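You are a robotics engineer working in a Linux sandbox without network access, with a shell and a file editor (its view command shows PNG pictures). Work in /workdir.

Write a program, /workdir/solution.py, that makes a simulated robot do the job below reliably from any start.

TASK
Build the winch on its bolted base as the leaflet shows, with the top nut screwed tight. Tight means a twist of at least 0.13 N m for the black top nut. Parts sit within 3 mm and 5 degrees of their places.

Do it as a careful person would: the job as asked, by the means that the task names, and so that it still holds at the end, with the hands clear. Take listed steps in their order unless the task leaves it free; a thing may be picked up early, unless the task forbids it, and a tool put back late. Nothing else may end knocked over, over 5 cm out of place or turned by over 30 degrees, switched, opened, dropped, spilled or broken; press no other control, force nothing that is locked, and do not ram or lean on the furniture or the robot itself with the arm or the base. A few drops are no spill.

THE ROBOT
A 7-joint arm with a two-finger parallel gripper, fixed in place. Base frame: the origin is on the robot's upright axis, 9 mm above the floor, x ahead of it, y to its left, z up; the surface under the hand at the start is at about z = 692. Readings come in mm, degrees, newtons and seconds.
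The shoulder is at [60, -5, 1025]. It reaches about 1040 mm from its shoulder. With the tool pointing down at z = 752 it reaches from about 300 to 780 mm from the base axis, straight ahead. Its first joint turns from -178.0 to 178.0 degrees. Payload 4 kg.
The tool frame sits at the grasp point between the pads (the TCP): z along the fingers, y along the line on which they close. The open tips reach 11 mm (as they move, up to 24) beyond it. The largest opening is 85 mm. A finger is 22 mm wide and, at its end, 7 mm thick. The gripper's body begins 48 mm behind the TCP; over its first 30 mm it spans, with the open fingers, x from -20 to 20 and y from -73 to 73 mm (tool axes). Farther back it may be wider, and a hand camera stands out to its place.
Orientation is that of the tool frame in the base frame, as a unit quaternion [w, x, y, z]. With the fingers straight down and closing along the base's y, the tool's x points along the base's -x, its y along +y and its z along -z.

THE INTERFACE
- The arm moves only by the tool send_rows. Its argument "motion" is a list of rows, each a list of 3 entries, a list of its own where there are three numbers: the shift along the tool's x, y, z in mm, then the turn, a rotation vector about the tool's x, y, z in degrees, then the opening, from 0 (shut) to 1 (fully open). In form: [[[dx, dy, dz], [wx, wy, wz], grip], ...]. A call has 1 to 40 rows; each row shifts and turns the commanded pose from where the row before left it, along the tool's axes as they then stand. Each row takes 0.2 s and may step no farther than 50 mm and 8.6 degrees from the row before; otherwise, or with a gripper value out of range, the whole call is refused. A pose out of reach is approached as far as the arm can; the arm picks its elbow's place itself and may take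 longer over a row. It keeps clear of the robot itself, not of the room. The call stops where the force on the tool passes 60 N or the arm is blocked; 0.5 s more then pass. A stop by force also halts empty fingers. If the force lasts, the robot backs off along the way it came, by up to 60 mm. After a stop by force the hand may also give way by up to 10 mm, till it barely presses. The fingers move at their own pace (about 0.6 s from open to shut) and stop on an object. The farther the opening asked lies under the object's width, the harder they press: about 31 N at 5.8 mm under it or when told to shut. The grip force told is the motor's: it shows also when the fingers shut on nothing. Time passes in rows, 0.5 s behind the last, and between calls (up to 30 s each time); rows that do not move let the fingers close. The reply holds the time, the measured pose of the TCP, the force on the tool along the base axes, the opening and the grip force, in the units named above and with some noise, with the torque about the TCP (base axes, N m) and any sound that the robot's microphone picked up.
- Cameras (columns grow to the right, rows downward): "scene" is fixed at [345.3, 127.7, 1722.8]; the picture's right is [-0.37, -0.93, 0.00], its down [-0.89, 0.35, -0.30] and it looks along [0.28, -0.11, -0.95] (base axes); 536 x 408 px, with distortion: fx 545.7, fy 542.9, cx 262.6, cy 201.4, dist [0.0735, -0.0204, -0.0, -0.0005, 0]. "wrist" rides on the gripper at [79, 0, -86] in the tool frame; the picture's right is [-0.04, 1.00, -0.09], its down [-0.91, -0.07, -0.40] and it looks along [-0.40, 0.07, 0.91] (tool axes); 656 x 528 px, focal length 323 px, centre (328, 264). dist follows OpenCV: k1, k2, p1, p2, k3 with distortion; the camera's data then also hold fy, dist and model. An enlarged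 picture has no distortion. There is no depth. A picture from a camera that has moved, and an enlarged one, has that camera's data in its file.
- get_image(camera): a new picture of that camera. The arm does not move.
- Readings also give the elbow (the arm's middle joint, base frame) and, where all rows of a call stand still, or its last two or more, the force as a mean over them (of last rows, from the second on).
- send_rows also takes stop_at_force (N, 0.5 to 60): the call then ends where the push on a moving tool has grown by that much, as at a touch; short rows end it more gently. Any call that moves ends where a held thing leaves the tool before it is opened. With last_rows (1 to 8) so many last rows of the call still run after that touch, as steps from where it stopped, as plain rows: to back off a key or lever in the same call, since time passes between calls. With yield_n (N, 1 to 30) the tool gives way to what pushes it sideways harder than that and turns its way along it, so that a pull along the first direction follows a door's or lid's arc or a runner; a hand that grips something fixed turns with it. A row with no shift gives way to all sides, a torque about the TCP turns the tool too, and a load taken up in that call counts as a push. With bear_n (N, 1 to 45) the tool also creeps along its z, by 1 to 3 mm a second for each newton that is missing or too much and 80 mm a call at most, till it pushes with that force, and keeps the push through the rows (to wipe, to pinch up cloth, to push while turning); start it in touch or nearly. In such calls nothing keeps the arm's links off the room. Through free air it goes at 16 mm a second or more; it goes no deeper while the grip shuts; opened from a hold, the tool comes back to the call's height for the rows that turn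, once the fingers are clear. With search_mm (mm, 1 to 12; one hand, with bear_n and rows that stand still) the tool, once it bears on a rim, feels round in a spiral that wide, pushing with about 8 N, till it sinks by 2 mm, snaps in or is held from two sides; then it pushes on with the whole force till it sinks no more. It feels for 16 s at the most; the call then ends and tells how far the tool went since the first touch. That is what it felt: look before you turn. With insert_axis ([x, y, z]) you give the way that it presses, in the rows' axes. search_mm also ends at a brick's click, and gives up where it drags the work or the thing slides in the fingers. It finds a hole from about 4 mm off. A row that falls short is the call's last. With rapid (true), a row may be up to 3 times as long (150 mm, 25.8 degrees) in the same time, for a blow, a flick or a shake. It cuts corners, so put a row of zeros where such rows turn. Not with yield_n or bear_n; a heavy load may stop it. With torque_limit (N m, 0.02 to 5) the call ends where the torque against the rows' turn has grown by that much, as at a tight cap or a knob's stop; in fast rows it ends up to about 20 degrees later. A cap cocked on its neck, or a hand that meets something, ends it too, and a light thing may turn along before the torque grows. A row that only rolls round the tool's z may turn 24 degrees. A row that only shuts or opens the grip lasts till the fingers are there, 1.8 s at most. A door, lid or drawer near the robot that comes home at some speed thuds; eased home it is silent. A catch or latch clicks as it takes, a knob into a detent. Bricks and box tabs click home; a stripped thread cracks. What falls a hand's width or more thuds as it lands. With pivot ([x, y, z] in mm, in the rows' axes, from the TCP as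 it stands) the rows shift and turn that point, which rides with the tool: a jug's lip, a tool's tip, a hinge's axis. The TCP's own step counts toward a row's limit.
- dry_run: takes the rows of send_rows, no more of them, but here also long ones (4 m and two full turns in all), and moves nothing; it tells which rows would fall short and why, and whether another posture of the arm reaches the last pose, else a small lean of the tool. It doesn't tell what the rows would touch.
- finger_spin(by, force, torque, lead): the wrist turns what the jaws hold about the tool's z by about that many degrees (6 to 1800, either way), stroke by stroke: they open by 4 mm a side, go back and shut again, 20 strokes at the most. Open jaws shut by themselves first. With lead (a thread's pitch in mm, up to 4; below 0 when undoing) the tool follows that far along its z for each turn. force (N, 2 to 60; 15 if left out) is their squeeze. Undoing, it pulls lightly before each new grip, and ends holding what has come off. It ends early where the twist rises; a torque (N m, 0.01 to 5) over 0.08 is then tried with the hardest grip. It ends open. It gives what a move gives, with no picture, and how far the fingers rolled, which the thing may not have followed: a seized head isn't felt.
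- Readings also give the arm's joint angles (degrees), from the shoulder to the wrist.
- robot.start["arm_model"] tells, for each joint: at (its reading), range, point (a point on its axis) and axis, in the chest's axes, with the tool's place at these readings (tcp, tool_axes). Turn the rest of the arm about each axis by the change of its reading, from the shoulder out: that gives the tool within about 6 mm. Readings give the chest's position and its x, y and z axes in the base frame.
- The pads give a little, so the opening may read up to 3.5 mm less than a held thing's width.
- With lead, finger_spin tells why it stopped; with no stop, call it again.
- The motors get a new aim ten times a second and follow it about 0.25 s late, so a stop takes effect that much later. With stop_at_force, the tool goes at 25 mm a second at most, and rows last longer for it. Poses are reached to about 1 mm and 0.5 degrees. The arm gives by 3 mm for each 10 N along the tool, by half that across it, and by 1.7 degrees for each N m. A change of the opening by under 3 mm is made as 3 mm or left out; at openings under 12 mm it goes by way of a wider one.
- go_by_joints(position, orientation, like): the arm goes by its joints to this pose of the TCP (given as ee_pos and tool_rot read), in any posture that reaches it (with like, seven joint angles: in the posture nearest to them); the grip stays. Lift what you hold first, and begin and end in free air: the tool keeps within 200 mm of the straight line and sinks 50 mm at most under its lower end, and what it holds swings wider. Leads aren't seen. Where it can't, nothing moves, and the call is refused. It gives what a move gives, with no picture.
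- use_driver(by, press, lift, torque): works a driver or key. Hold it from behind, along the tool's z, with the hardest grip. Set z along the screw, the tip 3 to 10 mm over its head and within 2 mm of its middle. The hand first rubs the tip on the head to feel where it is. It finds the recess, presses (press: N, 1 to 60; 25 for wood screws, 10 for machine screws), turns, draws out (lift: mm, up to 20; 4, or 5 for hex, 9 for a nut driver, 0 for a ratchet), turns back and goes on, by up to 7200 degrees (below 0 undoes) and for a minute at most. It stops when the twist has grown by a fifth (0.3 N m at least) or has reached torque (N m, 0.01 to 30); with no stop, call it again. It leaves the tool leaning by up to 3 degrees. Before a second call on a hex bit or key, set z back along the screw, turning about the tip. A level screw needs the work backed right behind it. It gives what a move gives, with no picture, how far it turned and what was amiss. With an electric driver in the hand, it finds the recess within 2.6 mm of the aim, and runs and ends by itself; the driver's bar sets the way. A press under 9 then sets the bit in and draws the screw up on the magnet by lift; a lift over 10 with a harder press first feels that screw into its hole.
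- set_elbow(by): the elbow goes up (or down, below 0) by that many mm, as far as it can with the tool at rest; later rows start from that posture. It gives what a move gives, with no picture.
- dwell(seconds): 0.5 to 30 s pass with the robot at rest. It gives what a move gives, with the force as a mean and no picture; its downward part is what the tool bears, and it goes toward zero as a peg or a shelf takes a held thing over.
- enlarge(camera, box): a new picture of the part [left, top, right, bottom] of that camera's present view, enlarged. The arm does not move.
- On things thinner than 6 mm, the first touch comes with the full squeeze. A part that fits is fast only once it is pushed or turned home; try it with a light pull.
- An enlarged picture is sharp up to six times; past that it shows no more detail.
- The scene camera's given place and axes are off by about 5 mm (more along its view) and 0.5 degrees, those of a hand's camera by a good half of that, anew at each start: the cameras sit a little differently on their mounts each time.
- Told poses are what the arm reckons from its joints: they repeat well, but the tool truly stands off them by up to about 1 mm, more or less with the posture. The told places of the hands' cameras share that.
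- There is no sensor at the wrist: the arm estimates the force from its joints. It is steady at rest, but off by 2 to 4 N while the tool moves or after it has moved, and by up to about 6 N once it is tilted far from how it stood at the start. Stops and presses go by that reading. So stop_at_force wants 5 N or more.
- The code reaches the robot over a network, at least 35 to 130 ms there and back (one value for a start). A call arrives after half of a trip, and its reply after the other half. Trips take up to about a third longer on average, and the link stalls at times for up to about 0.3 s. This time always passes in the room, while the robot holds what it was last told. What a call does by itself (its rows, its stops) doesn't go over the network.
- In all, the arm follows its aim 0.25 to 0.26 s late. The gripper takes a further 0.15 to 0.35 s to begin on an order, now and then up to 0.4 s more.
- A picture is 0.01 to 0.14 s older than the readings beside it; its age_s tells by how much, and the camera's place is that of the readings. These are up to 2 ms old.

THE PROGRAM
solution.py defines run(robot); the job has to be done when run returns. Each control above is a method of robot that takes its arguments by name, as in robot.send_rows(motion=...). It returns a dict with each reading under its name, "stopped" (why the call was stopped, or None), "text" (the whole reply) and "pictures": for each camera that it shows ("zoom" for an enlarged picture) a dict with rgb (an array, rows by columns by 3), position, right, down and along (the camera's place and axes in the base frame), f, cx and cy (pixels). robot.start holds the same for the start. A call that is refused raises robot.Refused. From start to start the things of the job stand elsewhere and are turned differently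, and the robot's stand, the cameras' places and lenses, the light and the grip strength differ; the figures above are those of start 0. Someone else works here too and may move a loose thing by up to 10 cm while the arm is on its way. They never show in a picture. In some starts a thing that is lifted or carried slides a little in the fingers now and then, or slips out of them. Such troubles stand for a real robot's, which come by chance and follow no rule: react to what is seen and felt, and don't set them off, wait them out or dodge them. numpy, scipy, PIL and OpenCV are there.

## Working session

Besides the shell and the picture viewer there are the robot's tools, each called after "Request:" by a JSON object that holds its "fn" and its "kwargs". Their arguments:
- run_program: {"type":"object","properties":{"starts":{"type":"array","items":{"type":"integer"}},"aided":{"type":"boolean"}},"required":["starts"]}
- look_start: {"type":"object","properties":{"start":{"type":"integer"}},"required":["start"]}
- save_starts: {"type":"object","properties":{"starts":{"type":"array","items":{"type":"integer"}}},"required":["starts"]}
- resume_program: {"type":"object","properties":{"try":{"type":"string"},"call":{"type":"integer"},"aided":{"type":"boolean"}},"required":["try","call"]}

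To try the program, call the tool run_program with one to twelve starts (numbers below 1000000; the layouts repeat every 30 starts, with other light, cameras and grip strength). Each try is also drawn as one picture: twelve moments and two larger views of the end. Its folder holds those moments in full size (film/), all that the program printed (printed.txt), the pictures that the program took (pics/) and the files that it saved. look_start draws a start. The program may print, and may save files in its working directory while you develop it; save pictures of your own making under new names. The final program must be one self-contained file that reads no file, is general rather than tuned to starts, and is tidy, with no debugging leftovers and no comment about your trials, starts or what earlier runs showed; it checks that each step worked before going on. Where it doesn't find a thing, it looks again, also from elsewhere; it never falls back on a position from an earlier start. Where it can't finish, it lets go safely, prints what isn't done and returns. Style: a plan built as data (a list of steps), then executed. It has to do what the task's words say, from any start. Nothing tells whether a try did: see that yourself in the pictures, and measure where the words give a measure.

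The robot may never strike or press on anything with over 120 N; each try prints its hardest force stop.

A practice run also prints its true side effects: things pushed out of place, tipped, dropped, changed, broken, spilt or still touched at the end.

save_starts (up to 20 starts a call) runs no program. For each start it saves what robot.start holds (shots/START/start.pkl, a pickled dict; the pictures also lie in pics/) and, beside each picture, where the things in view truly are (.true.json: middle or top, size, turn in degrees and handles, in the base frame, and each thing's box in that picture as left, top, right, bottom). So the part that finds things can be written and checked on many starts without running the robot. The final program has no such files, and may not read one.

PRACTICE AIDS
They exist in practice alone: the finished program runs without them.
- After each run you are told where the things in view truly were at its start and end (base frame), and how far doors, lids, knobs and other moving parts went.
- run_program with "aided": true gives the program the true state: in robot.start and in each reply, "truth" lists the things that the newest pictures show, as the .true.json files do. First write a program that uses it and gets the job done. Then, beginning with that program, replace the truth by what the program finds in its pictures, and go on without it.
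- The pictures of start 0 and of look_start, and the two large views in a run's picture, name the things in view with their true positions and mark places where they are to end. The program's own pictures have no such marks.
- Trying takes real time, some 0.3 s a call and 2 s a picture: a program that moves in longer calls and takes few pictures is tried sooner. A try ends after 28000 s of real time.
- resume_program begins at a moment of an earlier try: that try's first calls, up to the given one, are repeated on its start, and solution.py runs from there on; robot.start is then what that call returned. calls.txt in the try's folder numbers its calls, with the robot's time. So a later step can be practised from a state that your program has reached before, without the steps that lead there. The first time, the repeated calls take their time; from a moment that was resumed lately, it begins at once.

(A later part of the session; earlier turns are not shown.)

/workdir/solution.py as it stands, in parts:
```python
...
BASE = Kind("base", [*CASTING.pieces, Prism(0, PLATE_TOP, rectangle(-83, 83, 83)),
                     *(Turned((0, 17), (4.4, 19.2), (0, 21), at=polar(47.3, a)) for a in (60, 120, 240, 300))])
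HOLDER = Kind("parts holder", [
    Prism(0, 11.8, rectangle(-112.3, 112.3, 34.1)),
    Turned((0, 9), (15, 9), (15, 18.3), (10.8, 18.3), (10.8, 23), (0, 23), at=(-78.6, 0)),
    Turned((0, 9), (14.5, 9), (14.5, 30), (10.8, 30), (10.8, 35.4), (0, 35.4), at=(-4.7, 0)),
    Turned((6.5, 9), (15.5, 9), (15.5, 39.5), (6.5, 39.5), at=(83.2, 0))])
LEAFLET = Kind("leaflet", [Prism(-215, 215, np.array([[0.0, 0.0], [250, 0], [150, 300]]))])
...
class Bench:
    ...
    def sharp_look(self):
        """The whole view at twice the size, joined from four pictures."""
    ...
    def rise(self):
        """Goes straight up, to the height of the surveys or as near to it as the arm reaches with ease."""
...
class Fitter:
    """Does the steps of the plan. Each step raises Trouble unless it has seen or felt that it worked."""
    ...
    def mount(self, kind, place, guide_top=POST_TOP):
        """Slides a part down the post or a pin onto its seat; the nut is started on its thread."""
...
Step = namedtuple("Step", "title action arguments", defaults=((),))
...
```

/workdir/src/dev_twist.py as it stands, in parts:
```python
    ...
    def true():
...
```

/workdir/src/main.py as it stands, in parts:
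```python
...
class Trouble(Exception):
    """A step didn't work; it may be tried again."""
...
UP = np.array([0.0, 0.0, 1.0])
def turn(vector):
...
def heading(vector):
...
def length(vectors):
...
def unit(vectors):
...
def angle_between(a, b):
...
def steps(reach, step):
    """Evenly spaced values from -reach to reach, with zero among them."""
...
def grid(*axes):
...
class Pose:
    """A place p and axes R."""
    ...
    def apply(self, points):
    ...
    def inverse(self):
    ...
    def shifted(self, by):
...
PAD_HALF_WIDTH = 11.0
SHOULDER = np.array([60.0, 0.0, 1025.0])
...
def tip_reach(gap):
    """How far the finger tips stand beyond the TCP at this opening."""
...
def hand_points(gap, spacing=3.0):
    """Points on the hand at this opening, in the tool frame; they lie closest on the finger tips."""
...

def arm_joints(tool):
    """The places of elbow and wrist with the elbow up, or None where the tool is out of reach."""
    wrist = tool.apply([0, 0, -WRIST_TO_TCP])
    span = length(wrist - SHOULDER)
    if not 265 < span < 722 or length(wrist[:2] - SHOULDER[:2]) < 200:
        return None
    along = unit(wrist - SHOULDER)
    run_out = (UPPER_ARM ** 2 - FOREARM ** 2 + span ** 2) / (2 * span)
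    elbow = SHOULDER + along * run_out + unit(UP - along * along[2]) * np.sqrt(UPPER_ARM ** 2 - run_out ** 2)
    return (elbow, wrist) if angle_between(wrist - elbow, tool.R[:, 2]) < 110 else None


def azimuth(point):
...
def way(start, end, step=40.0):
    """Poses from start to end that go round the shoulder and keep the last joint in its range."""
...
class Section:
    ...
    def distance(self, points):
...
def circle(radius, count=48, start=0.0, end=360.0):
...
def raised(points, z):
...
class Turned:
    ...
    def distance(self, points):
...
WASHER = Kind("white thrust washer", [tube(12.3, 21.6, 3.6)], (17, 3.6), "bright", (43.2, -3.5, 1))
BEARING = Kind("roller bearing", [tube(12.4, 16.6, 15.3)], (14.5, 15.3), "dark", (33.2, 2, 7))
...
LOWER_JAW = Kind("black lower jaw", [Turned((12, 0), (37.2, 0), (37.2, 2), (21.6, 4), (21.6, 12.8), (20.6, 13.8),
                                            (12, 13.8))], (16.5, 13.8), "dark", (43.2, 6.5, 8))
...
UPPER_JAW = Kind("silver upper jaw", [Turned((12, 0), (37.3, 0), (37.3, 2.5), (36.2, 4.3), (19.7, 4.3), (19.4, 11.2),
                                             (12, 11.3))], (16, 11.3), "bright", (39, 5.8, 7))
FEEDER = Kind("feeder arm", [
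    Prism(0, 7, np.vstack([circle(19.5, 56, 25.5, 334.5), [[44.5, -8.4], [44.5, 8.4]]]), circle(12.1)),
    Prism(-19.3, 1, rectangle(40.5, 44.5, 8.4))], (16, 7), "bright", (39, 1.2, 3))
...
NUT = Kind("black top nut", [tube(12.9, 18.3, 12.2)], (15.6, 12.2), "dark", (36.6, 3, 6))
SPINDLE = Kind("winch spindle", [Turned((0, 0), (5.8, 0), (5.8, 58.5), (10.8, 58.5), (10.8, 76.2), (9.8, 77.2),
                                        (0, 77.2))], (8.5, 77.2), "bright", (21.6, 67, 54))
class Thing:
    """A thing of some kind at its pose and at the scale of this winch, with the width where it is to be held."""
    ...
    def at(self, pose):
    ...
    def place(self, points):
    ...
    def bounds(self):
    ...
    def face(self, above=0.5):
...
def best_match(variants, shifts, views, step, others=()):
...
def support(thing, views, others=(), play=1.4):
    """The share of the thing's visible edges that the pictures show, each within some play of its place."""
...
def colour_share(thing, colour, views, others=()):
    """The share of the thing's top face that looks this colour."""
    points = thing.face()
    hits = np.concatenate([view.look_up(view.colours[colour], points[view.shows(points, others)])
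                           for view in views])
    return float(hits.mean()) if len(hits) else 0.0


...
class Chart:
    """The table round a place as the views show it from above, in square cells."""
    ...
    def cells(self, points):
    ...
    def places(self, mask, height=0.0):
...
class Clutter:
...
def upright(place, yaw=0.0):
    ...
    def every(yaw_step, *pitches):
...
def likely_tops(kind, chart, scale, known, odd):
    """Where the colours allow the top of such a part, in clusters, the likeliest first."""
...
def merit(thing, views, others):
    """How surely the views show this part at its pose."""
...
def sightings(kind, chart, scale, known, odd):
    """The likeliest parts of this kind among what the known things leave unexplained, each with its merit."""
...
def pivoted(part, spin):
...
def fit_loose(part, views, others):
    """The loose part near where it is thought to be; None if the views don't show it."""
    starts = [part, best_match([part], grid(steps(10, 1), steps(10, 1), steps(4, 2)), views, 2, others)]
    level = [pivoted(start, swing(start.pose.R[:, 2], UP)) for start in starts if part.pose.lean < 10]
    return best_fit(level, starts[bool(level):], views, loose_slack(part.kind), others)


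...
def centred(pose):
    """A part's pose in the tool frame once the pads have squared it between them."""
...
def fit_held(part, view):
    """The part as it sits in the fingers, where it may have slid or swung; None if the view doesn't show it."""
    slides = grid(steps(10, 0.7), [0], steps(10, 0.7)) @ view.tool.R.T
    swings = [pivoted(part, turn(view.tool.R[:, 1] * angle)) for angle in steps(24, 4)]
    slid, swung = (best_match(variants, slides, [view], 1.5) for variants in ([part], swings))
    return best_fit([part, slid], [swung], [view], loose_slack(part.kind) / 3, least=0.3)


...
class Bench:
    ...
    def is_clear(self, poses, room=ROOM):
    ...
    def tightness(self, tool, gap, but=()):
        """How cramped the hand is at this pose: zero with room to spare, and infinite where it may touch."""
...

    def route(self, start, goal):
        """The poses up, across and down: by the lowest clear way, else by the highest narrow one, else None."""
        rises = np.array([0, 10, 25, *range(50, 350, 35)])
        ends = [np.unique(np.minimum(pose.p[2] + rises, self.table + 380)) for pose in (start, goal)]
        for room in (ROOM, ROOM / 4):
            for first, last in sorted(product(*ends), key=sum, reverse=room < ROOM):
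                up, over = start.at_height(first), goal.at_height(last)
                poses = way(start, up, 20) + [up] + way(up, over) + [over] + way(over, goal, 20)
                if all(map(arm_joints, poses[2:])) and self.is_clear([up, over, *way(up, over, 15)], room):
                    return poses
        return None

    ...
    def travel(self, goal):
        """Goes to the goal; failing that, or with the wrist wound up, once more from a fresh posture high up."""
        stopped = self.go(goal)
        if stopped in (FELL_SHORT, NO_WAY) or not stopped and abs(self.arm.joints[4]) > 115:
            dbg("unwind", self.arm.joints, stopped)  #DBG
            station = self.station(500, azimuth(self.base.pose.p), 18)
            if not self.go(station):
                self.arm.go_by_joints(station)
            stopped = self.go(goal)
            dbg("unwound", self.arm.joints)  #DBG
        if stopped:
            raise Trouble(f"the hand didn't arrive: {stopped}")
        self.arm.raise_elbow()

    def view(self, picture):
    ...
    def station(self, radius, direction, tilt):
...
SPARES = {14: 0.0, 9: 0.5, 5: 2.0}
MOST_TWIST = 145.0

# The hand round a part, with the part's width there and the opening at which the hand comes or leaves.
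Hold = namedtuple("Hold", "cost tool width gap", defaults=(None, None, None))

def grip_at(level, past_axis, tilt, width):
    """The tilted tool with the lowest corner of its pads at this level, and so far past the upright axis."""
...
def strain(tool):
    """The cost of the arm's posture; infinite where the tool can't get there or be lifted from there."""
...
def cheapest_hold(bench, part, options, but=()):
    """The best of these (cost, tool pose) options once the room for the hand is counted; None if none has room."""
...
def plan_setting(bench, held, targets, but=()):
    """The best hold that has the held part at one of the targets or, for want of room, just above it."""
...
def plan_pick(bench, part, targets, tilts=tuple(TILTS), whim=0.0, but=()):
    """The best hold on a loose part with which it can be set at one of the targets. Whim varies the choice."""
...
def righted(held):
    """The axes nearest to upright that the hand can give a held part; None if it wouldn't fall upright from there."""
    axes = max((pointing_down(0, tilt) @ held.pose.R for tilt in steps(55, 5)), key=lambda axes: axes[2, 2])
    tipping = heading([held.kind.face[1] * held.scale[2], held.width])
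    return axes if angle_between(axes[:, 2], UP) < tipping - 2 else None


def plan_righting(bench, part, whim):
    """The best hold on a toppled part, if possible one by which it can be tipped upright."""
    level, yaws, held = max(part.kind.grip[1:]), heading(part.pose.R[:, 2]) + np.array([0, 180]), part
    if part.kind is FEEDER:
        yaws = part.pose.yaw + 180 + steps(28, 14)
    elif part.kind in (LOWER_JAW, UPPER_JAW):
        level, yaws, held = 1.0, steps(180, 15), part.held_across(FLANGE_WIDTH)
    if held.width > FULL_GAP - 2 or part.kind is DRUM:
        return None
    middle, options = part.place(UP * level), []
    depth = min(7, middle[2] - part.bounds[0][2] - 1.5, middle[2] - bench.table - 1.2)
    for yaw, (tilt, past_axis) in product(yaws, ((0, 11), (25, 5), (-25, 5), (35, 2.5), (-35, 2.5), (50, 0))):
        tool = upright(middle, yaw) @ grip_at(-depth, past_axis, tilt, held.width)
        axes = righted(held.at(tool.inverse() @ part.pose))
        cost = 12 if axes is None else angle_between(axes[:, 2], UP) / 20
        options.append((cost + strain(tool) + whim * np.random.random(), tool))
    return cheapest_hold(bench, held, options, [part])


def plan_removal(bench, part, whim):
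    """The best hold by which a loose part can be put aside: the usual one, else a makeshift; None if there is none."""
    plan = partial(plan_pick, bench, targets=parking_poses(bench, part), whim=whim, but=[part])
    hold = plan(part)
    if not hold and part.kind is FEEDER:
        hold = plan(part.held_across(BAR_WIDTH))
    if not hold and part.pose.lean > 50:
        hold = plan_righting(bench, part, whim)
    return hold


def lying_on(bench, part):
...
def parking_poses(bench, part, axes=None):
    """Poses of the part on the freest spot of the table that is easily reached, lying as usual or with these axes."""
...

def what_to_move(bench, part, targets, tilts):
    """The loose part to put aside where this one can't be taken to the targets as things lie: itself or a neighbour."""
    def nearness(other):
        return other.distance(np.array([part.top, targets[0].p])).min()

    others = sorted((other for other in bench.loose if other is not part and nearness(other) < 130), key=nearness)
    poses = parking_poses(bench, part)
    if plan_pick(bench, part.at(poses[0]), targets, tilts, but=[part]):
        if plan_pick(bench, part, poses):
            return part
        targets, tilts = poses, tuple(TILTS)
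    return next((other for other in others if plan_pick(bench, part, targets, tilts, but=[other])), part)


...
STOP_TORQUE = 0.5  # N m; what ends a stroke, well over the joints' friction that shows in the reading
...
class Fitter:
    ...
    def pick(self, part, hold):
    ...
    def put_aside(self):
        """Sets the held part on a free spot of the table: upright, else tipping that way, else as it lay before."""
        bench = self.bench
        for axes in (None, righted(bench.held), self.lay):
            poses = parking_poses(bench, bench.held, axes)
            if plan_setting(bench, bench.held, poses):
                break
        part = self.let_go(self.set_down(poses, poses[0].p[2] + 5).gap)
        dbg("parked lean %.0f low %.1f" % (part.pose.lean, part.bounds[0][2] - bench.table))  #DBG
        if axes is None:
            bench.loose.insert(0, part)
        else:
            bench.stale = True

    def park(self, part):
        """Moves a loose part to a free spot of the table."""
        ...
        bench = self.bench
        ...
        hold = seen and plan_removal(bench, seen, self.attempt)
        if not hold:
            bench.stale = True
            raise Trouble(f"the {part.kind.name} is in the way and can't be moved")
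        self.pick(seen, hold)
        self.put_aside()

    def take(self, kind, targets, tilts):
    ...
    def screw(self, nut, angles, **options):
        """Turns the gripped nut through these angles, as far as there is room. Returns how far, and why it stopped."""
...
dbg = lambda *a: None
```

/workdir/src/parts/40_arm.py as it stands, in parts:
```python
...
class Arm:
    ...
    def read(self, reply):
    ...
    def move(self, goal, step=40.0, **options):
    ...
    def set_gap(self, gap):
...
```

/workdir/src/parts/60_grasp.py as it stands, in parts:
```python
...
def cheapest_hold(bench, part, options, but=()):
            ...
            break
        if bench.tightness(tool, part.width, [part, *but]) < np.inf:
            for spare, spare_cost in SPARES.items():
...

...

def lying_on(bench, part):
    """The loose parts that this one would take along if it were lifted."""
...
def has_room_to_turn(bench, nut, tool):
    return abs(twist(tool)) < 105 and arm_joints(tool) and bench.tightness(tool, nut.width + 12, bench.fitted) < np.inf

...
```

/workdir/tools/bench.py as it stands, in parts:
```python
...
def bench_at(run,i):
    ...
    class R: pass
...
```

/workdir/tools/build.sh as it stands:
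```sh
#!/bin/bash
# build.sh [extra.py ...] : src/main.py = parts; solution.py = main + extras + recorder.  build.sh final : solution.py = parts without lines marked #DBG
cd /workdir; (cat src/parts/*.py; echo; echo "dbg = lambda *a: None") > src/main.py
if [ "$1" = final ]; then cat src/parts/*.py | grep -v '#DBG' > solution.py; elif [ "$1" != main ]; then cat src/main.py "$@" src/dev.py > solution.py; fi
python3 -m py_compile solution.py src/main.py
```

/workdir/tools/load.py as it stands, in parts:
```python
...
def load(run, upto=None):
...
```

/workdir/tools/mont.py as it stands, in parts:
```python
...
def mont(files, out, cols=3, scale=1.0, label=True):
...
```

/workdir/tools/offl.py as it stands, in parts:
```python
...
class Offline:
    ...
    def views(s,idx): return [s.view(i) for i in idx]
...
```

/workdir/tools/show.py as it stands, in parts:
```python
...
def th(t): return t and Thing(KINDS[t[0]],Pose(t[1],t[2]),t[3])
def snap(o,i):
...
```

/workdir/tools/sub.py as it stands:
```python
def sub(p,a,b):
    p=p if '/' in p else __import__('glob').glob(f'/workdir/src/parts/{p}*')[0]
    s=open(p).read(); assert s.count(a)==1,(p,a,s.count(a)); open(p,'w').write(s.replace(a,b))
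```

View /workdir/tmp/a.png

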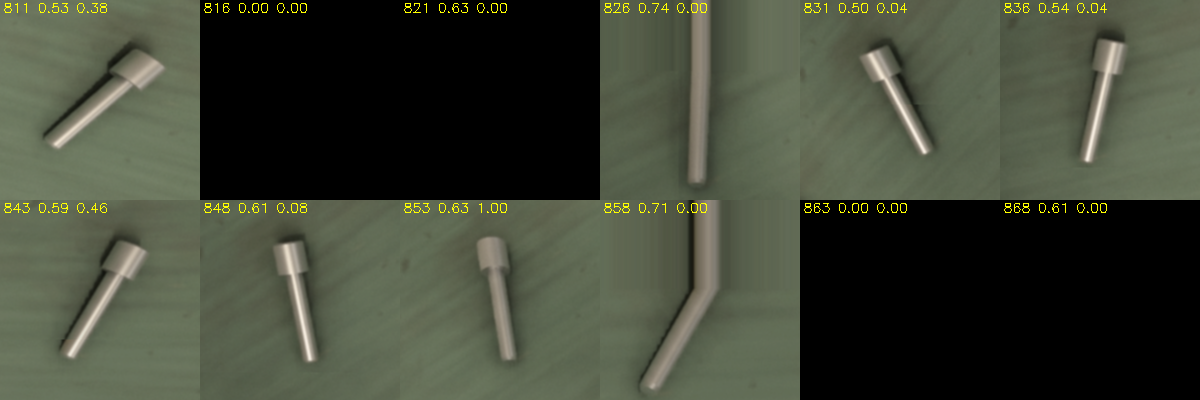

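```bash
cd /workdir && export OMP_NUM_THREADS=1 OPENBLAS_NUM_THREADS=1; cat > tmp/t43.py <<'E'
import sys; sys.path[:0]=['/workdir/tools']
from bench import *
o,b=bench_at('024_start18',117)
print([j['range'] for j in o.log[0][2]['arm_model']['joints']] if 'joints' in o.log[0][2]['arm_model'] else o.log[0][2]['arm_model'])
part=[p for p in b.loose if p.kind is WASHER][0]
seat=b.base.place((0,0,32.2)); targets=[upright(seat,y) for y in range(0,360,15)]
hold=plan_pick(b,part,targets); b.arm.opening=hold.gap
st=b.station(500,azimuth(b.base.pose.p),18); print(b.route(st,hold.tool.shifted(UP*28)) is not None, hold.tool.p)
for h in range(0,380,40):
    p=hold.tool.shifted(UP*h); w=way(st,p,15)
    print(h,all(map(arm_joints,w)),min(b.distance(q.apply(hand_points(round(hold.gap),9.0)),far=60).min() for q in w))
for i in (117,127,137):
    s=o.log[i][2]['bench']; print([t[1] for t in s['loose'] if 'washer' in t[0]])
E
timeout 300 python3 tmp/t43.py; grep "#11[0-9] \|#137 " runs/024_start18/printed.txt
```

```text
{'at': [-43.59, 40.68, -93.48, 86.09, 40.81, 95.16, 133.45], 'range': [[-175.0, 175.0], [-126.0, 126.0], [-175.0, 175.0], [2.0, 145.0], [-175.0, 175.0], [-117.0, 117.0], [-175.0, 175.0]], 'point': [[60.0, 0.0, -128.4], [56.3, -3.9, 0.0], [151.2, -103.1, 159.5], [246.8, -194.6, 323.2], [385.9, -41.0, 346.4], [458.4, 35.7, 356.0], [458.4, 35.9, 188.6]], 'axis': [[0.0, 0.0, 1.0], [0.6894, 0.7243, 0.0], [-0.4722, 0.4494, -0.7583], [-0.5901, 0.4779, 0.6507], [-0.6855, -0.7224, -0.0912], [-0.7254, 0.6883, -0.0001], [-0.0009, -0.0007, 1.0]], 'slides': [False, False, False, False, False, False, False], 'tcp': [458.6, 36.0, 46.5], 'tool_axes': [[-1.0, 0.0009, -0.0009], [0.0009, 1.0, 0.0007], [0.0009, 0.0007, -1.0]]}
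True [ 391.41 -214.99  740.29]
0 True 4.4265056
40 True 31.470901
80 True 60.0
120 True 60.0
160 True 60.0
200 True 60.0
240 True 60.0
280 True 60.0
320 True 60.0
360 True 60.0
[array([ 398.15, -214.74,  719.27])]
[array([ 398.39, -214.78,  719.05])]
[array([ 398.54, -214.69,  718.72])]
  #112   fit brass gear [0.97 0.97 0.96 0.96] 0 [576.4, -45.1, 719.2] lean 0.0
  #112   seat [-0.   0.4  0.4] lean 0.0 yaw -1.0
  #112 === step 3 put on the thrust washer attempt 0
  #117   fit hrust washer [0.92 0.92 0.92 0.92] 0 [398.4, -214.8, 719.0] lean 0.0
  #117 pick white thrust washer cost 2.0 tilt 35 twist 33 spare 14 width 40
  #118 unwind [-55.6, 23.2, -10.5, 138.4, -12.5, 1.1, 26.5] there is no clear way
  #137   fit hrust washer [0.9  0.9  0.92 0.92] 0 [398.3, -214.7, 719.0] lean 0.0
  #137 pick white thrust washer cost 3.0 tilt 35 twist 48 spare 14 width 40
```

```bash
cd /workdir && cp -r src/parts tmp/src_024 && python3 - <<'E'
import sys; sys.path.insert(0,'tools')
from sub import sub
sub('10','''def arm_joints(tool):
    """The places of elbow and wrist with the elbow up, or None where the tool is out of reach."""
''','''def arm_joints(tool, margin=1.0):
    """The places of elbow and wrist with the elbow up, or None where the tool isn't in reach with that margin."""
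''')
sub('10','''    if not 265 < span < 722 or length(wrist[:2] - SHOULDER[:2]) < 200:''','''    if not 252 + 13 * margin < span < 728 - 6 * margin or length(wrist[:2] - SHOULDER[:2]) < 180 + 20 * margin:''')
sub('10','''tool.R[:, 2]) < 110 else''','''tool.R[:, 2]) < 114 - 4 * margin else''')
sub('50','''                if all(map(arm_joints, poses[2:])) and self.is_clear([up, over, *way(up, over, 15)], room):''',
'''                if all(arm_joints(pose, 0) for pose in poses[2:]) and self.is_clear([up, over, *way(up, over, 15)], room):''')
sub('30','''    """The share of the thing's top face that looks this colour."""
    points = thing.face()
''','''    """The share of the thing's top face, or of a toppled thing's body, that looks this colour."""
    points = thing.face() if thing.pose.lean < 50 else thing.face(-min(thing.kind.face[1] / 2, 8))
''')
sub('35','''    starts = [part, best_match([part], grid(steps(10, 1), steps(10, 1), steps(4, 2)), views, 2, others)]
''','''    spun = [pivoted(part, turn(UP * spin)) for spin in steps(25 * (part.kind is FEEDER or part.pose.lean > 50), 5)]
    starts = [part, best_match(spun, grid(steps(10, 1), steps(10, 1), steps(4, 2)), views, 2, others)]
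''')
sub('35','''    slides = grid(steps(10, 0.7), [0], steps(10, 0.7)) @ view.tool.R.T
''','''    slides = grid(steps(10, 0.7), [0], steps(10, 0.7)) @ view.tool.R.T
    pad = view.tool.apply(grid(steps(PAD_HALF_WIDTH, 2), [part.width / 2 - 1], tip_reach(part.width) - np.arange(0, 30, 2)))
    apart = part.distance(pad - slides[:, None]).min(1)
    slides = slides[apart < max(apart.min(), 0) + 1]
''')
sub('60','''MOST_TWIST = 145.0
''','''MOST_TWIST = 145.0
NOT_RIGHTING = 12.0  # the cost of a hold by which a toppled part can only be laid elsewhere
SHOVE = 28.0  # how far a part is pushed that leaves the fingers no room
''')
sub('60','''    tipping = heading([held.kind.face[1] * held.scale[2], held.width])
    return axes if angle_between(axes[:, 2], UP) < tipping - 2 else None
''','''    most_lean = 3 if held.kind is SPINDLE else heading([held.kind.face[1] * held.scale[2], held.width]) - 2
    return axes if angle_between(axes[:, 2], UP) < most_lean else None
''')
sub('60','''def plan_righting(bench, part, whim):''','''def plan_righting(bench, part, whim=0.0, but=()):''')
sub('60','''cost = 12 if axes is None''','''cost = NOT_RIGHTING if axes is None''')
sub('60','''    return cheapest_hold(bench, held, options, [part])
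''','''    return cheapest_hold(bench, held, options, [part, *but])
''')
sub('60','''def plan_removal(bench, part, whim):''','''def plan_removal(bench, part, whim=0.0, but=()):''')
sub('60','''whim=whim, but=[part])
    hold = plan(part)''','''whim=whim, but=[part, *but])
    hold = plan(part)''')
sub('60','''        hold = plan_righting(bench, part, whim)
    return hold

''','''        hold = plan_righting(bench, part, whim, but)
    return hold


def plan_shove(bench, part):
    """The start and the end of a level push with shut fingers after which a part can be taken; None if there is none."""
    middle, levels = part.place(UP * max(part.kind.grip[1:])), np.arange(bench.table + 2, part.bounds[1][2] - 2, 2)
    for push in np.random.permutation(raised(circle(SHOVE, 12), 0.0)):
        moved = part.at(part.pose.shifted(0.8 * push))
        swept = np.concatenate(np.linspace(part.outline + 0.2 * push, part.outline + push, 5))
        if bench.distance(swept, [part]).min() < -1.5 or not plan_removal(bench, moved, but=[part]):
            continue
        for level, tilt, yaw in product(levels, (0, 25), range(0, 360, 90)):
            tool = upright([*middle[:2], level], heading(push) + yaw) @ grip_at(0, PAD_HALF_WIDTH * (tilt == 0), tilt, 0)
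            while part.distance(tool.apply(hand_points(0))).min() < 2.5:
                tool = tool.shifted(-unit(push))
            if strain(tool) < np.inf and all(bench.tightness(tool.shifted(t * push), 0, [part]) < np.inf for t in (0, 0.5, 1)):
                return tool, tool.shifted(push)
    return None

''')
sub('60','''def what_to_move(''','''def ways_to_rest(bench, held, lay):
    """Sets of poses for a held part, the best first: upright, tipping that way, handy for righting, with the axes lay."""
    yield parking_poses(bench, held)
    yield parking_poses(bench, held, righted(held))
    poses = parking_poses(bench, held, lay)
    holds = [plan_righting(bench, Thing(held.kind, pose, held.scale)) for pose in poses]
    yield [pose for pose, hold in zip(poses, holds) if hold and hold.cost < NOT_RIGHTING]
    yield poses


def what_to_move(''')
sub('70','''        """Sets the held part on a free spot of the table: upright, else tipping that way, else as it lay before."""
        bench = self.bench
        for axes in (None, righted(bench.held), self.lay):
            poses = parking_poses(bench, bench.held, axes)
            if plan_setting(bench, bench.held, poses):
''','''        """Sets the held part on a free spot of the table, upright if it can."""
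        bench = self.bench
        for poses in ways_to_rest(bench, bench.held, self.lay):
            if plan_setting(bench, bench.held, poses):
''')
sub('70','''        if axes is None:
            bench.loose.insert(0, part)
        else:
            bench.stale = True
''','''        if part.pose.lean < 25:
            bench.loose.insert(0, part)
        else:
            bench.stale = True

    def shove(self, part):
        """Pushes a loose part away from what leaves the fingers no room."""
        bench, arm = self.bench, self.arm
        push = plan_shove(bench, part)
        if push is None:
            raise Trouble(f"the {part.kind.name} can't be got at")
        dbg("shove", part.kind.name, (push[1].p - push[0].p).round(), "level %.0f" % (push[0].p[2] - 24 - bench.table))  #DBG
        bench.travel(push[0].shifted(UP * 40))
        arm.set_gap(0)
        if not arm.move(push[0], 4, stop_at_force=9):
            bench.loose.remove(part)
            arm.move(push[1], 2, stop_at_force=9)
''')
sub('70','''        bench.travel(push[0].shifted(UP * 40))
        arm.set_gap(0)
''','''        arm.set_gap(0)
        bench.travel(push[0].shifted(UP * 28))
''')
sub('70','''        if not hold:
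            bench.stale = True
            raise Trouble(f"the {part.kind.name} is in the way and can't be moved")
        self.pick(seen, hold)
        self.put_aside()
''','''        bench.stale |= not hold
        if hold:
            self.pick(seen, hold)
            self.put_aside()
        elif seen:
            self.shove(seen)
''')
sub('70','''            if stopped:
                self.screw(nut, range(1, 6))
            loaded = arm.torque
''','''            for _ in range(10):
                if stopped and arm.torque < STOP_TORQUE:
                    self.screw(nut, [0.7])
            loaded = arm.torque
''')
E
tools/build.sh main; export OMP_NUM_THREADS=1 OPENBLAS_NUM_THREADS=1; cat > tmp/t44.py <<'E'
import sys; sys.path[:0]=['/workdir/tools']
from bench import *
o,b=bench_at('024_start16',534); part=b.loose[0]; t=time.time(); p=plan_shove(b,part); print('shove',p and (p[0].p-b.table*UP,p[1].p-p[0].p),time.time()-t)
rng=np.random.default_rng(1)
for run,i in (('024_start18',300),('024_start20',150)):
  o,b=bench_at(run,i); print(run,b.table)
  for kind,lean in ((SPINDLE,85.5),(BEARING,90),(NUT,90),(FEEDER,180),(LOWER_JAW,180),(UPPER_JAW,180)):
    res=[]
    for _ in range(10):
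        while True:
            pl=b.chart.places(b.chart.table); pl=pl[rng.integers(len(pl))]
            if length(pl-b.base.pose.p)<330 and b.distance(pl[None]+UP*5,far=80)[0]>50: break
        r=Thing(kind,Pose([0,0,0],turn([0,0,rng.uniform(0,360)])@turn([0,lean,0])),b.base.scale); part=r.at(r.pose.shifted(pl-r.top*[1,1,0]-UP*r.bounds[0][2])); s=''
        for n in range(4):
            hold=plan_removal(b,part,n)
            if not hold: s+='X'; break
            held=Thing(kind,centred(hold.tool.inverse()@part.pose),part.scale,hold.width)
            for k,poses in enumerate(ways_to_rest(b,held,part.pose.R)):
                h=plan_setting(b,held,poses)
                if h: break
            s+=str(k) if h else 'N'
            if k<2 or not h: break
            part=Thing(kind,h.tool@held.pose,part.scale)
        res.append(s)
    print(kind.name,res,flush=True)
E
timeout 560 python3 tmp/t44.py
```

```text
shove (array([568.85, -54.94,  38.06]), array([ 24.25, -14.  ,   0.  ])) 0.7241404056549072
024_start18 698.4318739369321
winch spindle ['0', '0', 'X', '20', '0', '0', '0', '0', '0', '0']
roller bearing ['0', '1', '0', '0', '1', '0', '0', '0', '21', '0']
black top nut ['1', '0', '0', '1', '0', '0', '0', '1', '0', '0']
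feeder arm ['2222', '2222', '2222', '2222', '2222', '2222', '2222', '2222', '2222', '2222']
black lower jaw ['1', '1', '1', '1', '1', '1', '1', '1', '1', '1']
silver upper jaw ['1', '1', '1', '1', '1', '1', '1', '1', '1', '1']
024_start20 813.660854449643
winch spindle ['0', '0', '0', '0', '0', '20', '0', '20', '20', '20']
roller bearing ['0', '0', '1', '1', '0', '1', '0', '1', '0', '1']
black top nut ['0', '1', '0', '0', '0', '0', '1', '1', '0', '0']
feeder arm ['2222', '2222', 'X', '2222', '2222', 'X', '2222', '2222', '2222', '2222']
black lower jaw ['1', '1', '1', '1', '1', '1', '1', '1', '1', '1']
silver upper jaw ['1', '1', '1', '1', '1', '1', '1', '1', '1', '1']
```

```bash
cd /workdir && export OMP_NUM_THREADS=1 OPENBLAS_NUM_THREADS=1; python3 - <<'E'
import sys; sys.path.insert(0,'tools')
from sub import sub
sub('60','(0, 4, 8, 14, 20)','(0, 4, 8, 14, 20, 27)')
E
cat > tools/resume.py <<'E'
"""resume.py RUN call step [nsteps] : builds solution.py that goes on with PLAN[step:] from the bench as logged before that call"""
import sys,pickle,os,numpy as np
run,call,step=sys.argv[1],int(sys.argv[2]),int(sys.argv[3]); n=int(sys.argv[4]) if len(sys.argv)>4 else 1
log=pickle.load(open(f'/workdir/runs/{run}/log.pkl','rb'))
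s=next(r['bench'] for _,_,r in log[call::-1] if isinstance(r,dict) and 'bench' in r)
def plain(x): return x.tolist() if isinstance(x,np.ndarray) else [plain(y) for y in x] if isinstance(x,(list,tuple)) else x
s={k:plain(v) for k,v in s.items()}
open('/workdir/tmp/dev_resume.py','w').write(f'''
_S={s!r}
def _restore(self):
    K={{k.name:k for k in _all+[BASE,HOLDER,LEAFLET]}}; th=lambda t:t and Thing(K[t[0]],Pose(t[1],t[2]),t[3]); b=self.bench
    b.mount.p,b.mount.R=map(np.array,_S['mount']); b.base,b.holder,b.leaflet=(th(_S[k]) for k in ('base','holder','leaflet'))
    b.loose,b.fitted=list(map(th,_S['loose'])),list(map(th,_S['fitted'])); b.ceiling=b.table+310; b.stale=True
    class C: distance=lambda s,p:np.full(p.shape[:-1],999.)
    b.clutter=C(); b.rise(); b.travel(b.station(530,azimuth(b.base.pose.p),16)); b.arm.set_gap(85); b.sharp_look()
_all=[s.arguments[0] for s in PLAN if s.arguments]
_init=Fitter.__init__
def _new(self,robot,kinds):
    robot.start['pictures']=robot.get_image(camera='wrist')['pictures']; _init(self,robot,_all)
Fitter.__init__=_new
PLAN=[Step('restore',_restore)]+PLAN[{step}:{step+n}]+PLAN[-1:]
ATTEMPTS=3
''')
os.system('/workdir/tools/build.sh tmp/dev_resume.py')
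E
python3 tools/resume.py 024_start16 457 14; for s in 0 1 4 5 6 9; do echo "-- $s"; grep -n "DROP\|=== step" runs/018_start$s/printed.txt | grep -B1 -A0 "DROP" | tail -2; done
```

```text
-- 0
84:  #408 === step 5 put on the spacer attempt 0
88:  #423 DROP blue spacer [152. 243.  85.]
-- 1
186:  #863 === step 11 put on the feeder arm attempt 0
190:  #878 DROP feeder arm [-66. -88. 142.]
-- 4
116:  #585 === step 6 put on the upper bearing attempt 0
121:  #601 DROP roller bearing [ 15. -26. 181.]
-- 5
164:  #792 === step 9 put on the stripper ring attempt 0
168:  #807 DROP red stripper ring [  0.  -0. 161.]
-- 6
139:  #669 === step 8 put on the lower jaw attempt 0
143:  #684 DROP black lower jaw [ 30. -45. 200.]
-- 9
110:  #509 === step 7 put on the drum attempt 0
114:  #524 DROP winch drum [  0.   0. 270.]
```

Request:
{"fn": "resume_program", "kwargs": {"try": "024_start16", "call": 457, "aided": true}}

```text
start 16: the program ran to its end; ended at 1208 s after 244 calls; force stops 0; side effects: none; picture: runs/025_start16/film.png
truly, at the start (base frame, mm): brass gear middle [364.0, 155.0, 764.0], turned -136.0 degrees; brass gear middle [427.0, 190.0, 764.0], turned -39.0 degrees; white thrust washer middle [561.0, 57.0, 780.0], turned -83.0 degrees; roller bearing middle [338.0, 436.0, 766.0], turned -75.0 degrees; roller bearing middle [422.0, 335.0, 766.0], turned -171.0 degrees; blue spacer middle [430.0, 240.0, 763.0], turned 99.0 degrees; winch drum middle [561.0, 403.0, 788.0], turned -35.0 degrees; black lower jaw middle [640.0, 131.0, 765.0], turned -95.0 degrees; red stripper ring middle [753.0, 43.0, 762.0], turned -23.0 degrees; silver upper jaw middle [465.0, 583.0, 764.0], turned -111.0 degrees; feeder arm middle [573.0, -63.0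, 768.0], turned -12.0 degrees; winch spindle middle [674.0, -47.0, 800.0], turned 110.0 degrees; black top nut middle [423.0, 82.0, 764.0], turned 56.0 degrees; wooden parts holder middle [555.0, -14.0, 779.0], turned -95.0 degrees
truly, at the end (base frame, mm): winch drum middle [561.0, 244.0, 811.0], turned -50.0 degrees; black lower jaw middle [561.0, 244.0, 850.0], turned -80.0 degrees; silver upper jaw middle [561.0, 244.0, 863.0], turned -141.0 degrees; feeder arm middle [564.0, 232.0, 863.0], turned -78.0 degrees; winch spindle middle [562.0, 244.0, 863.0], turned -45.0 degrees; black top nut middle [562.0, 243.0, 885.0], turned 150.0 degrees; wooden parts holder middle [554.0, -14.0, 779.0], turned -95.0 degrees; winch leaflet middle [774.0, 378.0, 883.0], turned -83.0 degrees
                                                                                                                                                                                                                                                                                                                                                                                                                                                                                                                                                                                                                                                                                                                                                                                                                                                                                                                                                                                                                                                                                                                                                                                                                                                                                                                                                                                                                                                                                                                                                                                                                                                              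                                                                                                                                                                                                                                                                                                                                                                                                                                                                                                                                                                                                                                                                                                                                                                                                                                                                                                              
real 314 s, cpu 149 s
```

```bash
cd /workdir; grep -v "^ *$" runs/025_start16/printed.txt | sed 's/  */ /g' | cut -c1-150; for s in 0 1 4 5 6 9; do echo "-- $s"; tac runs/018_start$s/printed.txt | awk '/DROP/{print; exit} {a[NR]=$0; print}' | tac | head -5 | sed 's/  */ /g' | cut -c1-140; done
```

```text
 #1 === step 0 restore attempt 0
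 #8 === step 1 put in the spindle attempt 0
 #41 merits [] false []
 #41 stock 0 missing ['winch spindle']
 #73 merits [(' spindle', 0.62, 85)] false []
 #73 stock 1 missing []
 #78 fit inch spindle [0.8 0.81] 1 [593.1, 4.9, 761.5] lean 84.5
 #78 park winch spindle
 #83 fit inch spindle [0.81 0.81] 0 [593.0, 5.1, 761.0] lean 84.5
 #83 shove winch spindle [24. 14. 0.] level 20
 #120 merits [] false []
 #120 stock 0 missing ['winch spindle']
 #151 merits [] false []
 #151 stock 0 missing ['winch spindle']
 #183 merits [] false []
 #183 stock 0 missing ['winch spindle']
 #214 merits [(' spindle', 0.31, 83)] false []
 #214 stock 1 missing []
 #219 fit inch spindle [0.36 0.66] 1 [598.4, 9.2, 760.6] lean 84.5
 #219 pick winch spindle cost 7.5 tilt -35 twist -74 spare 5 width 20
 #224 before [ 0.06 -0.56 0. ] support 0.56
 #229 fit inch spindle [0.53 0.53 0.87 0.88] 3 [572.1, 246.4, 895.8] lean 6.2
 #229 held [ 9.6 -1.2 -2.1] [ 2.4 -6. -0.1]
 #231 fit inch spindle [0.54 0.55 0.78 0.85] 3 [556.3, 241.8, 896.7] lean 4.0
 #231 held [-5.5 1.2 1.2] [-1.2 4. 0. ]
 #233 fit inch spindle [0.88 0.88 0.87 0.87] 0 [561.7, 242.7, 896.1] lean 0.1
 #233 held [-0.4 -0.3 0.4] [-0. 0. 0.]
 #236 lower [0.3 0.3 0. ] [-0.4 -2.6 4.1] gap -0.6 
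 #242 fit inch spindle [0.96 0.96 0.96 0.96] 0 [562.0, 243.4, 820.3] lean 0.0
 #242 seat [-0.3 0.4 -0. ] lean 0.0 yaw -0.0
 #242 === step 2 take the hand clear attempt 0
The winch is built and its top nut is tight.
real 314 s, cpu 149 s 
-- 0
 #423 DROP blue spacer [152. 243. 85.]
put on the spacer: the hand didn't arrive: the held thing left the tool
 #425 === step 5 put on the spacer attempt 1
 #429 fit blue spacer [0.36 0.36 0.37 0.42] 0 [585.6, -22.3, 740.7] lean 0.0
 #461 merits [] false []
-- 1
 #878 DROP feeder arm [-66. -88. 142.]
put on the feeder arm: the hand didn't arrive: the held thing left the tool
 #880 === step 11 put on the feeder arm attempt 1
 #884 fit feeder arm [0.67 0.46 0.64 0.45] 0 [-0.3, -505.8, 793.3] lean 0.0
 #916 merits [] false [('eder arm', 0.43)]
-- 4
 #601 DROP roller bearing [ 15. -26. 181.]
put on the upper bearing: the hand didn't arrive: the held thing left the tool
 #603 === step 6 put on the upper bearing attempt 1
 #607 fit ller bearing [0.47 0.47 0.45 0.45] 0 [602.3, 134.7, 758.3] lean 0.0
 #639 merits [] false []
-- 5
 #807 DROP red stripper ring [ 0. -0. 161.]
put on the stripper ring: the hand didn't arrive: the held thing left the tool
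 #809 === step 9 put on the stripper ring attempt 1
 #813 fit tripper ring [0.39 0.33 0.44 0.32] 0 [637.7, 12.8, 738.5] lean 0.0
 #846 merits [] false []
-- 6
 #684 DROP black lower jaw [ 30. -45. 200.]
put on the lower jaw: the hand didn't arrive: the held thing left the tool
 #686 === step 8 put on the lower jaw attempt 1
 #690 fit ck lower jaw [0.06 0.15 0.08 0.17] 1 [585.8, 30.0, 935.9] lean 0.0
 #722 merits [] false []
-- 9
 #524 DROP winch drum [ 0. 0. 270.]
put on the drum: the hand didn't arrive: the held thing left the tool
 #526 === step 7 put on the drum attempt 1
 #530 fit winch drum [0.27 0.27 0.34 0.3 ] 0 [583.4, 58.9, 678.1] lean 0.0
 #564 merits [] false []
```

```bash
cd /workdir && export OMP_NUM_THREADS=1 OPENBLAS_NUM_THREADS=1; python3 - <<'E'
import sys; sys.path.insert(0,'tools')
from sub import sub
s=open('src/parts/60_grasp.py').read(); a=s.index('def plan_shove'); b=s.index('def lying_on(')
sub('60',s[a:b],'''def plan_shove(bench, part):
    """The start and the end of a low, level push with shut fingers after which a part can be taken, or None."""
    def frees(push):
        swept = np.concatenate(np.linspace(part.outline + 0.2 * push, part.outline + push, 5))
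        moved = part.at(part.pose.shifted(0.8 * push))
        return bench.distance(swept, [part]).min() > -1.5 and plan_removal(bench, moved, but=[part])

    middle, levels = part.place(UP * max(part.kind.grip[1:])), np.arange(bench.table + 2, part.bounds[1][2] - 2, 2)
    pushes = filter(frees, np.random.permutation(raised(circle(SHOVE, 12), 0.0)))
    for level, push, tilt, yaw in product(levels, pushes, (0, 25), range(0, 360, 90)):
        tool = upright([*middle[:2], level], heading(push) + yaw) @ grip_at(0, PAD_HALF_WIDTH * (tilt == 0), tilt, 0)
        while part.distance(tool.apply(hand_points(0))).min() < 2.5:
            tool = tool.shifted(-unit(push))
        if strain(tool) < np.inf and all(bench.has_room(tool.shifted(t * push), 0, [part]) for t in (0, 0.5, 1)):
            return tool, tool.shifted(push)
    return None


''')
sub('60','if bench.tightness(tool, part.width, [part, *but]) < np.inf:','if bench.has_room(tool, part.width, [part, *but]):')
sub('60','bench.tightness(tool, nut.width + 12, bench.fitted) < np.inf','bench.has_room(tool, nut.width + 12, bench.fitted)')
sub('50','''    def route(self''','''    def has_room(self, tool, gap, but):
        return self.tightness(tool, gap, but) < np.inf

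    def route(self''')
E
tools/build.sh main; cat > tmp/t45.py <<'E'
import sys; sys.path[:0]=['/workdir/tools']
from show import *
att=main.attitudes
for run,firsts in (('025_start16',(43,122,185,90,155)),('024_start18',(540,811,874,843))):
  o=Offline(run)
  for f in firsts:
    idx=[i for i in o.sharp if i>=f-2][:6]; vs=o.views(idx); j=next(i for i in o.wide if i>idx[-1]); snap(o,j); j=next(i for i in o.close if i>j); b=o.log[j][2]['bench']
    base=th(b['base']); true=th(b['loose'][0]); chart=Chart(base.pose.p,vs); known=[base,th(b['holder']),th(b['leaflet'])]+list(map(th,b['fitted']))
    print(run,idx[0],'true merit %.2f support %.2f'%(merit(true,vs,known),support(true,vs,known)),'tops',[(len(t),round(length(t-true.top).min())) for t in likely_tops(SPINDLE,chart,base.scale,known,True)])
    for st in (10,5):
        main.attitudes=lambda k,odd:[turn([0,0,y])@turn([0,85,0]) for y in range(0,360,st)]
        t=time.time(); print('   ',st,[('%.2f'%v,round(length(x.outline-true.outline).min()),round(length(x.pose.p-true.pose.p))) for v,x in sightings(SPINDLE,chart,base.scale,known,True)],'%.0f s'%(time.time()-t),flush=True)
E
timeout 560 python3 tmp/t45.py
```

```text
025_start16 44 true merit 0.60 support 0.60 tops [(132736, 220), (44987, 766), (13440, 253), (4160, 1)]
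    10 [('0.62', 0, 1), ('0.25', 339, 340), ('0.04', 695, 697), ('0.24', 229, 238), ('0.06', 717, 719)] 29 s
    5 [('0.62', 0, 1), ('0.25', 339, 340), ('0.21', 231, 240), ('0.04', 695, 697), ('0.06', 717, 719)] 62 s
025_start16 123 true merit 0.53 support 0.53 tops [(133160, 213), (45074, 774), (13515, 256), (4531, 1)]
    10 [('0.28', 1, 1), ('0.21', 330, 334), ('0.15', 11, 93), ('0.04', 692, 694), ('0.06', 717, 720)] 32 s
    5 [('0.57', 0, 1), ('0.21', 330, 334), ('0.15', 12, 92), ('0.05', 704, 707), ('0.18', 226, 235)] 64 s
025_start16 186 true merit 0.54 support 0.54 tops [(134217, 213), (13573, 255), (46958, 771), (4507, 1)]
    10 [('0.31', 2, 2), ('0.24', 330, 334), ('0.14', 15, 88), ('0.05', 695, 698), ('0.06', 746, 749)] 33 s
    5 [('0.58', 0, 2), ('0.24', 330, 334), ('0.23', 225, 234), ('0.16', 12, 92), ('0.05', 695, 698)] 62 s
025_start16 92 true merit 0.60 support 0.60 tops [(26750, 854), (122992, 201), (5602, 1), (3730, 228)]
    10 [('0.60', 0, 2), ('0.23', 342, 345), ('0.20', 279, 287), ('0.19', 18, 93)] 21 s
    5 [('0.60', 0, 2), ('0.23', 342, 345), ('0.20', 279, 287), ('0.22', 10, 100)] 41 s
025_start16 155 true merit 0.58 support 0.58 tops [(112929, 199), (14446, 727), (26559, 854), (5615, 1)]
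    10 [('0.59', 0, 1), ('0.25', 195, 202), ('0.15', 295, 314)] 20 s
    5 [('0.59', 0, 1), ('0.23', 354, 361), ('0.18', 299, 307)] 37 s
024_start18 541 true merit 0.54 support 0.54 tops [(85965, 268), (34982, 0), (12480, 177), (98978, 773)]
    10 [('0.42', 0, 5), ('0.08', 41, 87), ('0.27', 329, 339), ('0.23', 406, 415)] 27 s
    5 [('0.57', 0, 1), ('0.08', 41, 87), ('0.26', 509, 518), ('0.26', 334, 343)] 52 s
024_start18 811 true merit 0.59 support 0.59 tops [(87077, 96), (26356, 203), (12385, 379), (102498, 634)]
    10 [('0.18', 255, 349), ('0.11', 242, 357), ('0.25', 185, 242), ('0.23', 230, 293)] 27 s
```

```bash
cd /workdir && export OMP_NUM_THREADS=1 OPENBLAS_NUM_THREADS=1; cat > tmp/t46.py <<'E'
import sys; sys.path[:0]=['/workdir/tools']
from show import *
ims=[]
for run,f in (('025_start16',122),('024_start18',811)):
    o=Offline(run)
    idx=[i for i in o.sharp if i>=f-2][:6]; vs=o.views(idx); j=next(i for i in o.wide if i>idx[-1]); snap(o,j); j=next(i for i in o.close if i>j); b=o.log[j][2]['bench']
    base=th(b['base']); true=th(b['loose'][0]); chart=Chart(base.pose.p,vs); known=[base,th(b['holder']),th(b['leaflet'])]+list(map(th,b['fitted']))
    im=np.zeros((480,480,3),np.uint8); im[chart.open_ground]=60; im[chart.table]=(60,130,60)
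    for t in likely_tops(SPINDLE,chart,base.scale,known,True):
        c=chart.cells(t); im[c[:,0],c[:,1],2]=255
    ims.append(im[::-1,::-1].copy()); ims.append(cv2.resize(vs[0].rgb[...,::-1],(480,386)))
mont(ims,'/workdir/tmp/a.png',2)
E
timeout 560 python3 tmp/t46.py
```

```text
(no output)
```

View /workdir/tmp/a.png

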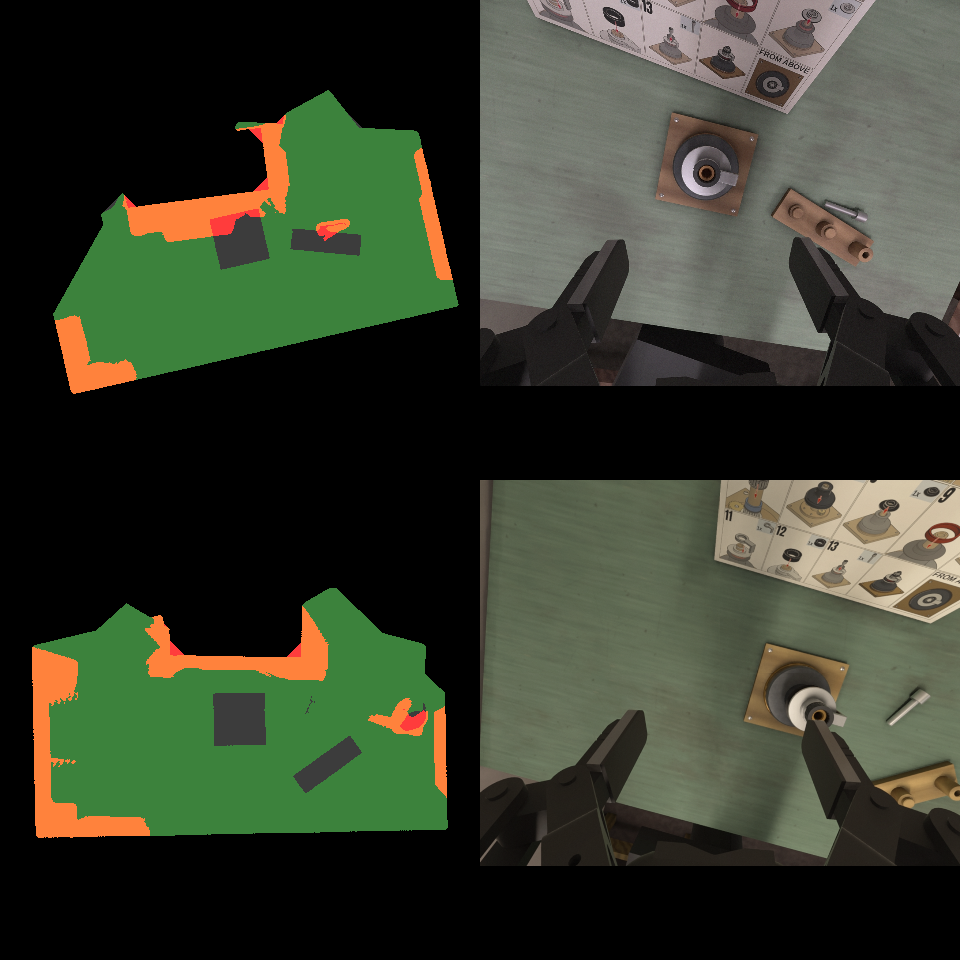

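```bash
cd /workdir && export OMP_NUM_THREADS=1 OPENBLAS_NUM_THREADS=1; python3 - <<'E'
import sys; sys.path.insert(0,'tools')
from sub import sub
sub('35','return every(10, 85)','return every(5, 85)')
sub('35','heights = np.arange(0 if odd else face, face + 36, 3)','heights = np.arange(0 if odd else face, 48 if odd and kind is SPINDLE else face + 36, 3)')
sub('35','ranks[:4 if odd else 12]','ranks[:12]')
E
tools/build.sh main; sed -i 's/for st in (10,5):/for st in (5,):/' tmp/t45.py; timeout 560 python3 tmp/t45.py
```

```text
025_start16 44 true merit 0.60 support 0.60 tops [(31030, 246), (6605, 796), (3420, 1), (30, 131), (43, 125), (84, 681), (1, 188), (1, 149), (1, 166)]
    5 [('0.62', 0, 1), ('0.25', 340, 343), ('0.04', 695, 697), ('0.10', 278, 287), ('0.05', 734, 736)] 21 s
025_start16 123 true merit 0.53 support 0.53 tops [(31839, 236), (6615, 804), (3643, 1), (115, 131), (175, 684), (17, 149), (1, 229)]
    5 [('0.57', 0, 1), ('0.23', 330, 338), ('0.17', 15, 90), ('0.06', 708, 711), ('0.28', 257, 259)] 21 s
025_start16 186 true merit 0.54 support 0.54 tops [(32440, 236), (7175, 801), (3598, 1), (157, 133), (1, 175), (1, 149), (3, 224), (3, 693)]
    5 [('0.58', 0, 2), ('0.14', 15, 88), ('0.23', 330, 337), ('0.23', 225, 234), ('0.05', 695, 698)] 22 s
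025_start16 92 true merit 0.60 support 0.60 tops [(34089, 235), (5011, 712), (3212, 882), (3548, 1), (1605, 720), (3, 164), (1, 207)]
    5 [('0.60', 0, 2), ('0.35', 255, 257), ('0.16', 7, 104)] 16 s
025_start16 155 true merit 0.58 support 0.58 tops [(34255, 235), (5268, 727), (3121, 885), (3522, 1), (1783, 719), (12, 156), (1, 214)]
    5 [('0.59', 0, 1), ('0.40', 255, 255), ('0.16', 8, 103)] 16 s
024_start18 541 true merit 0.54 support 0.54 tops [(24279, 316), (10984, 30), (18694, 815), (3967, 0), (280, 396), (288, 543), (23, 183), (20, 211)]
    5 [('0.57', 0, 1), ('0.22', 8, 94), ('0.18', 79, 184), ('0.06', 40, 120), ('0.39', 541, 547)] 21 s
024_start18 811 true merit 0.59 support 0.59 tops [(24304, 103), (11039, 234), (20242, 678), (3849, 2), (304, 394), (281, 464), (24, 400), (12, 451), (2, 555)]
    5 [('0.60', 0, 1), ('0.17', 254, 347), ('0.19', 9, 82), ('0.15', 235, 242)] 21 s
024_start18 874 true merit 0.57 support 0.57 tops [(24055, 103), (10793, 237), (19250, 678), (3873, 2), (295, 392), (296, 464), (21, 401), (14, 458), (3, 553)]
    5 [('0.56', 0, 1), ('0.19', 256, 345), ('0.05', 283, 292), ('0.21', 11, 83), ('0.27', 369, 378)] 21 s
024_start18 843 true merit 0.64 support 0.64 tops [(32397, 102), (20673, 241), (25709, 609), (4061, 2), (251, 493), (36, 401)]
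    5 [('0.63', 0, 1), ('0.16', 321, 350), ('0.15', 13, 82), ('0.27', 225, 319)] 29 s
```

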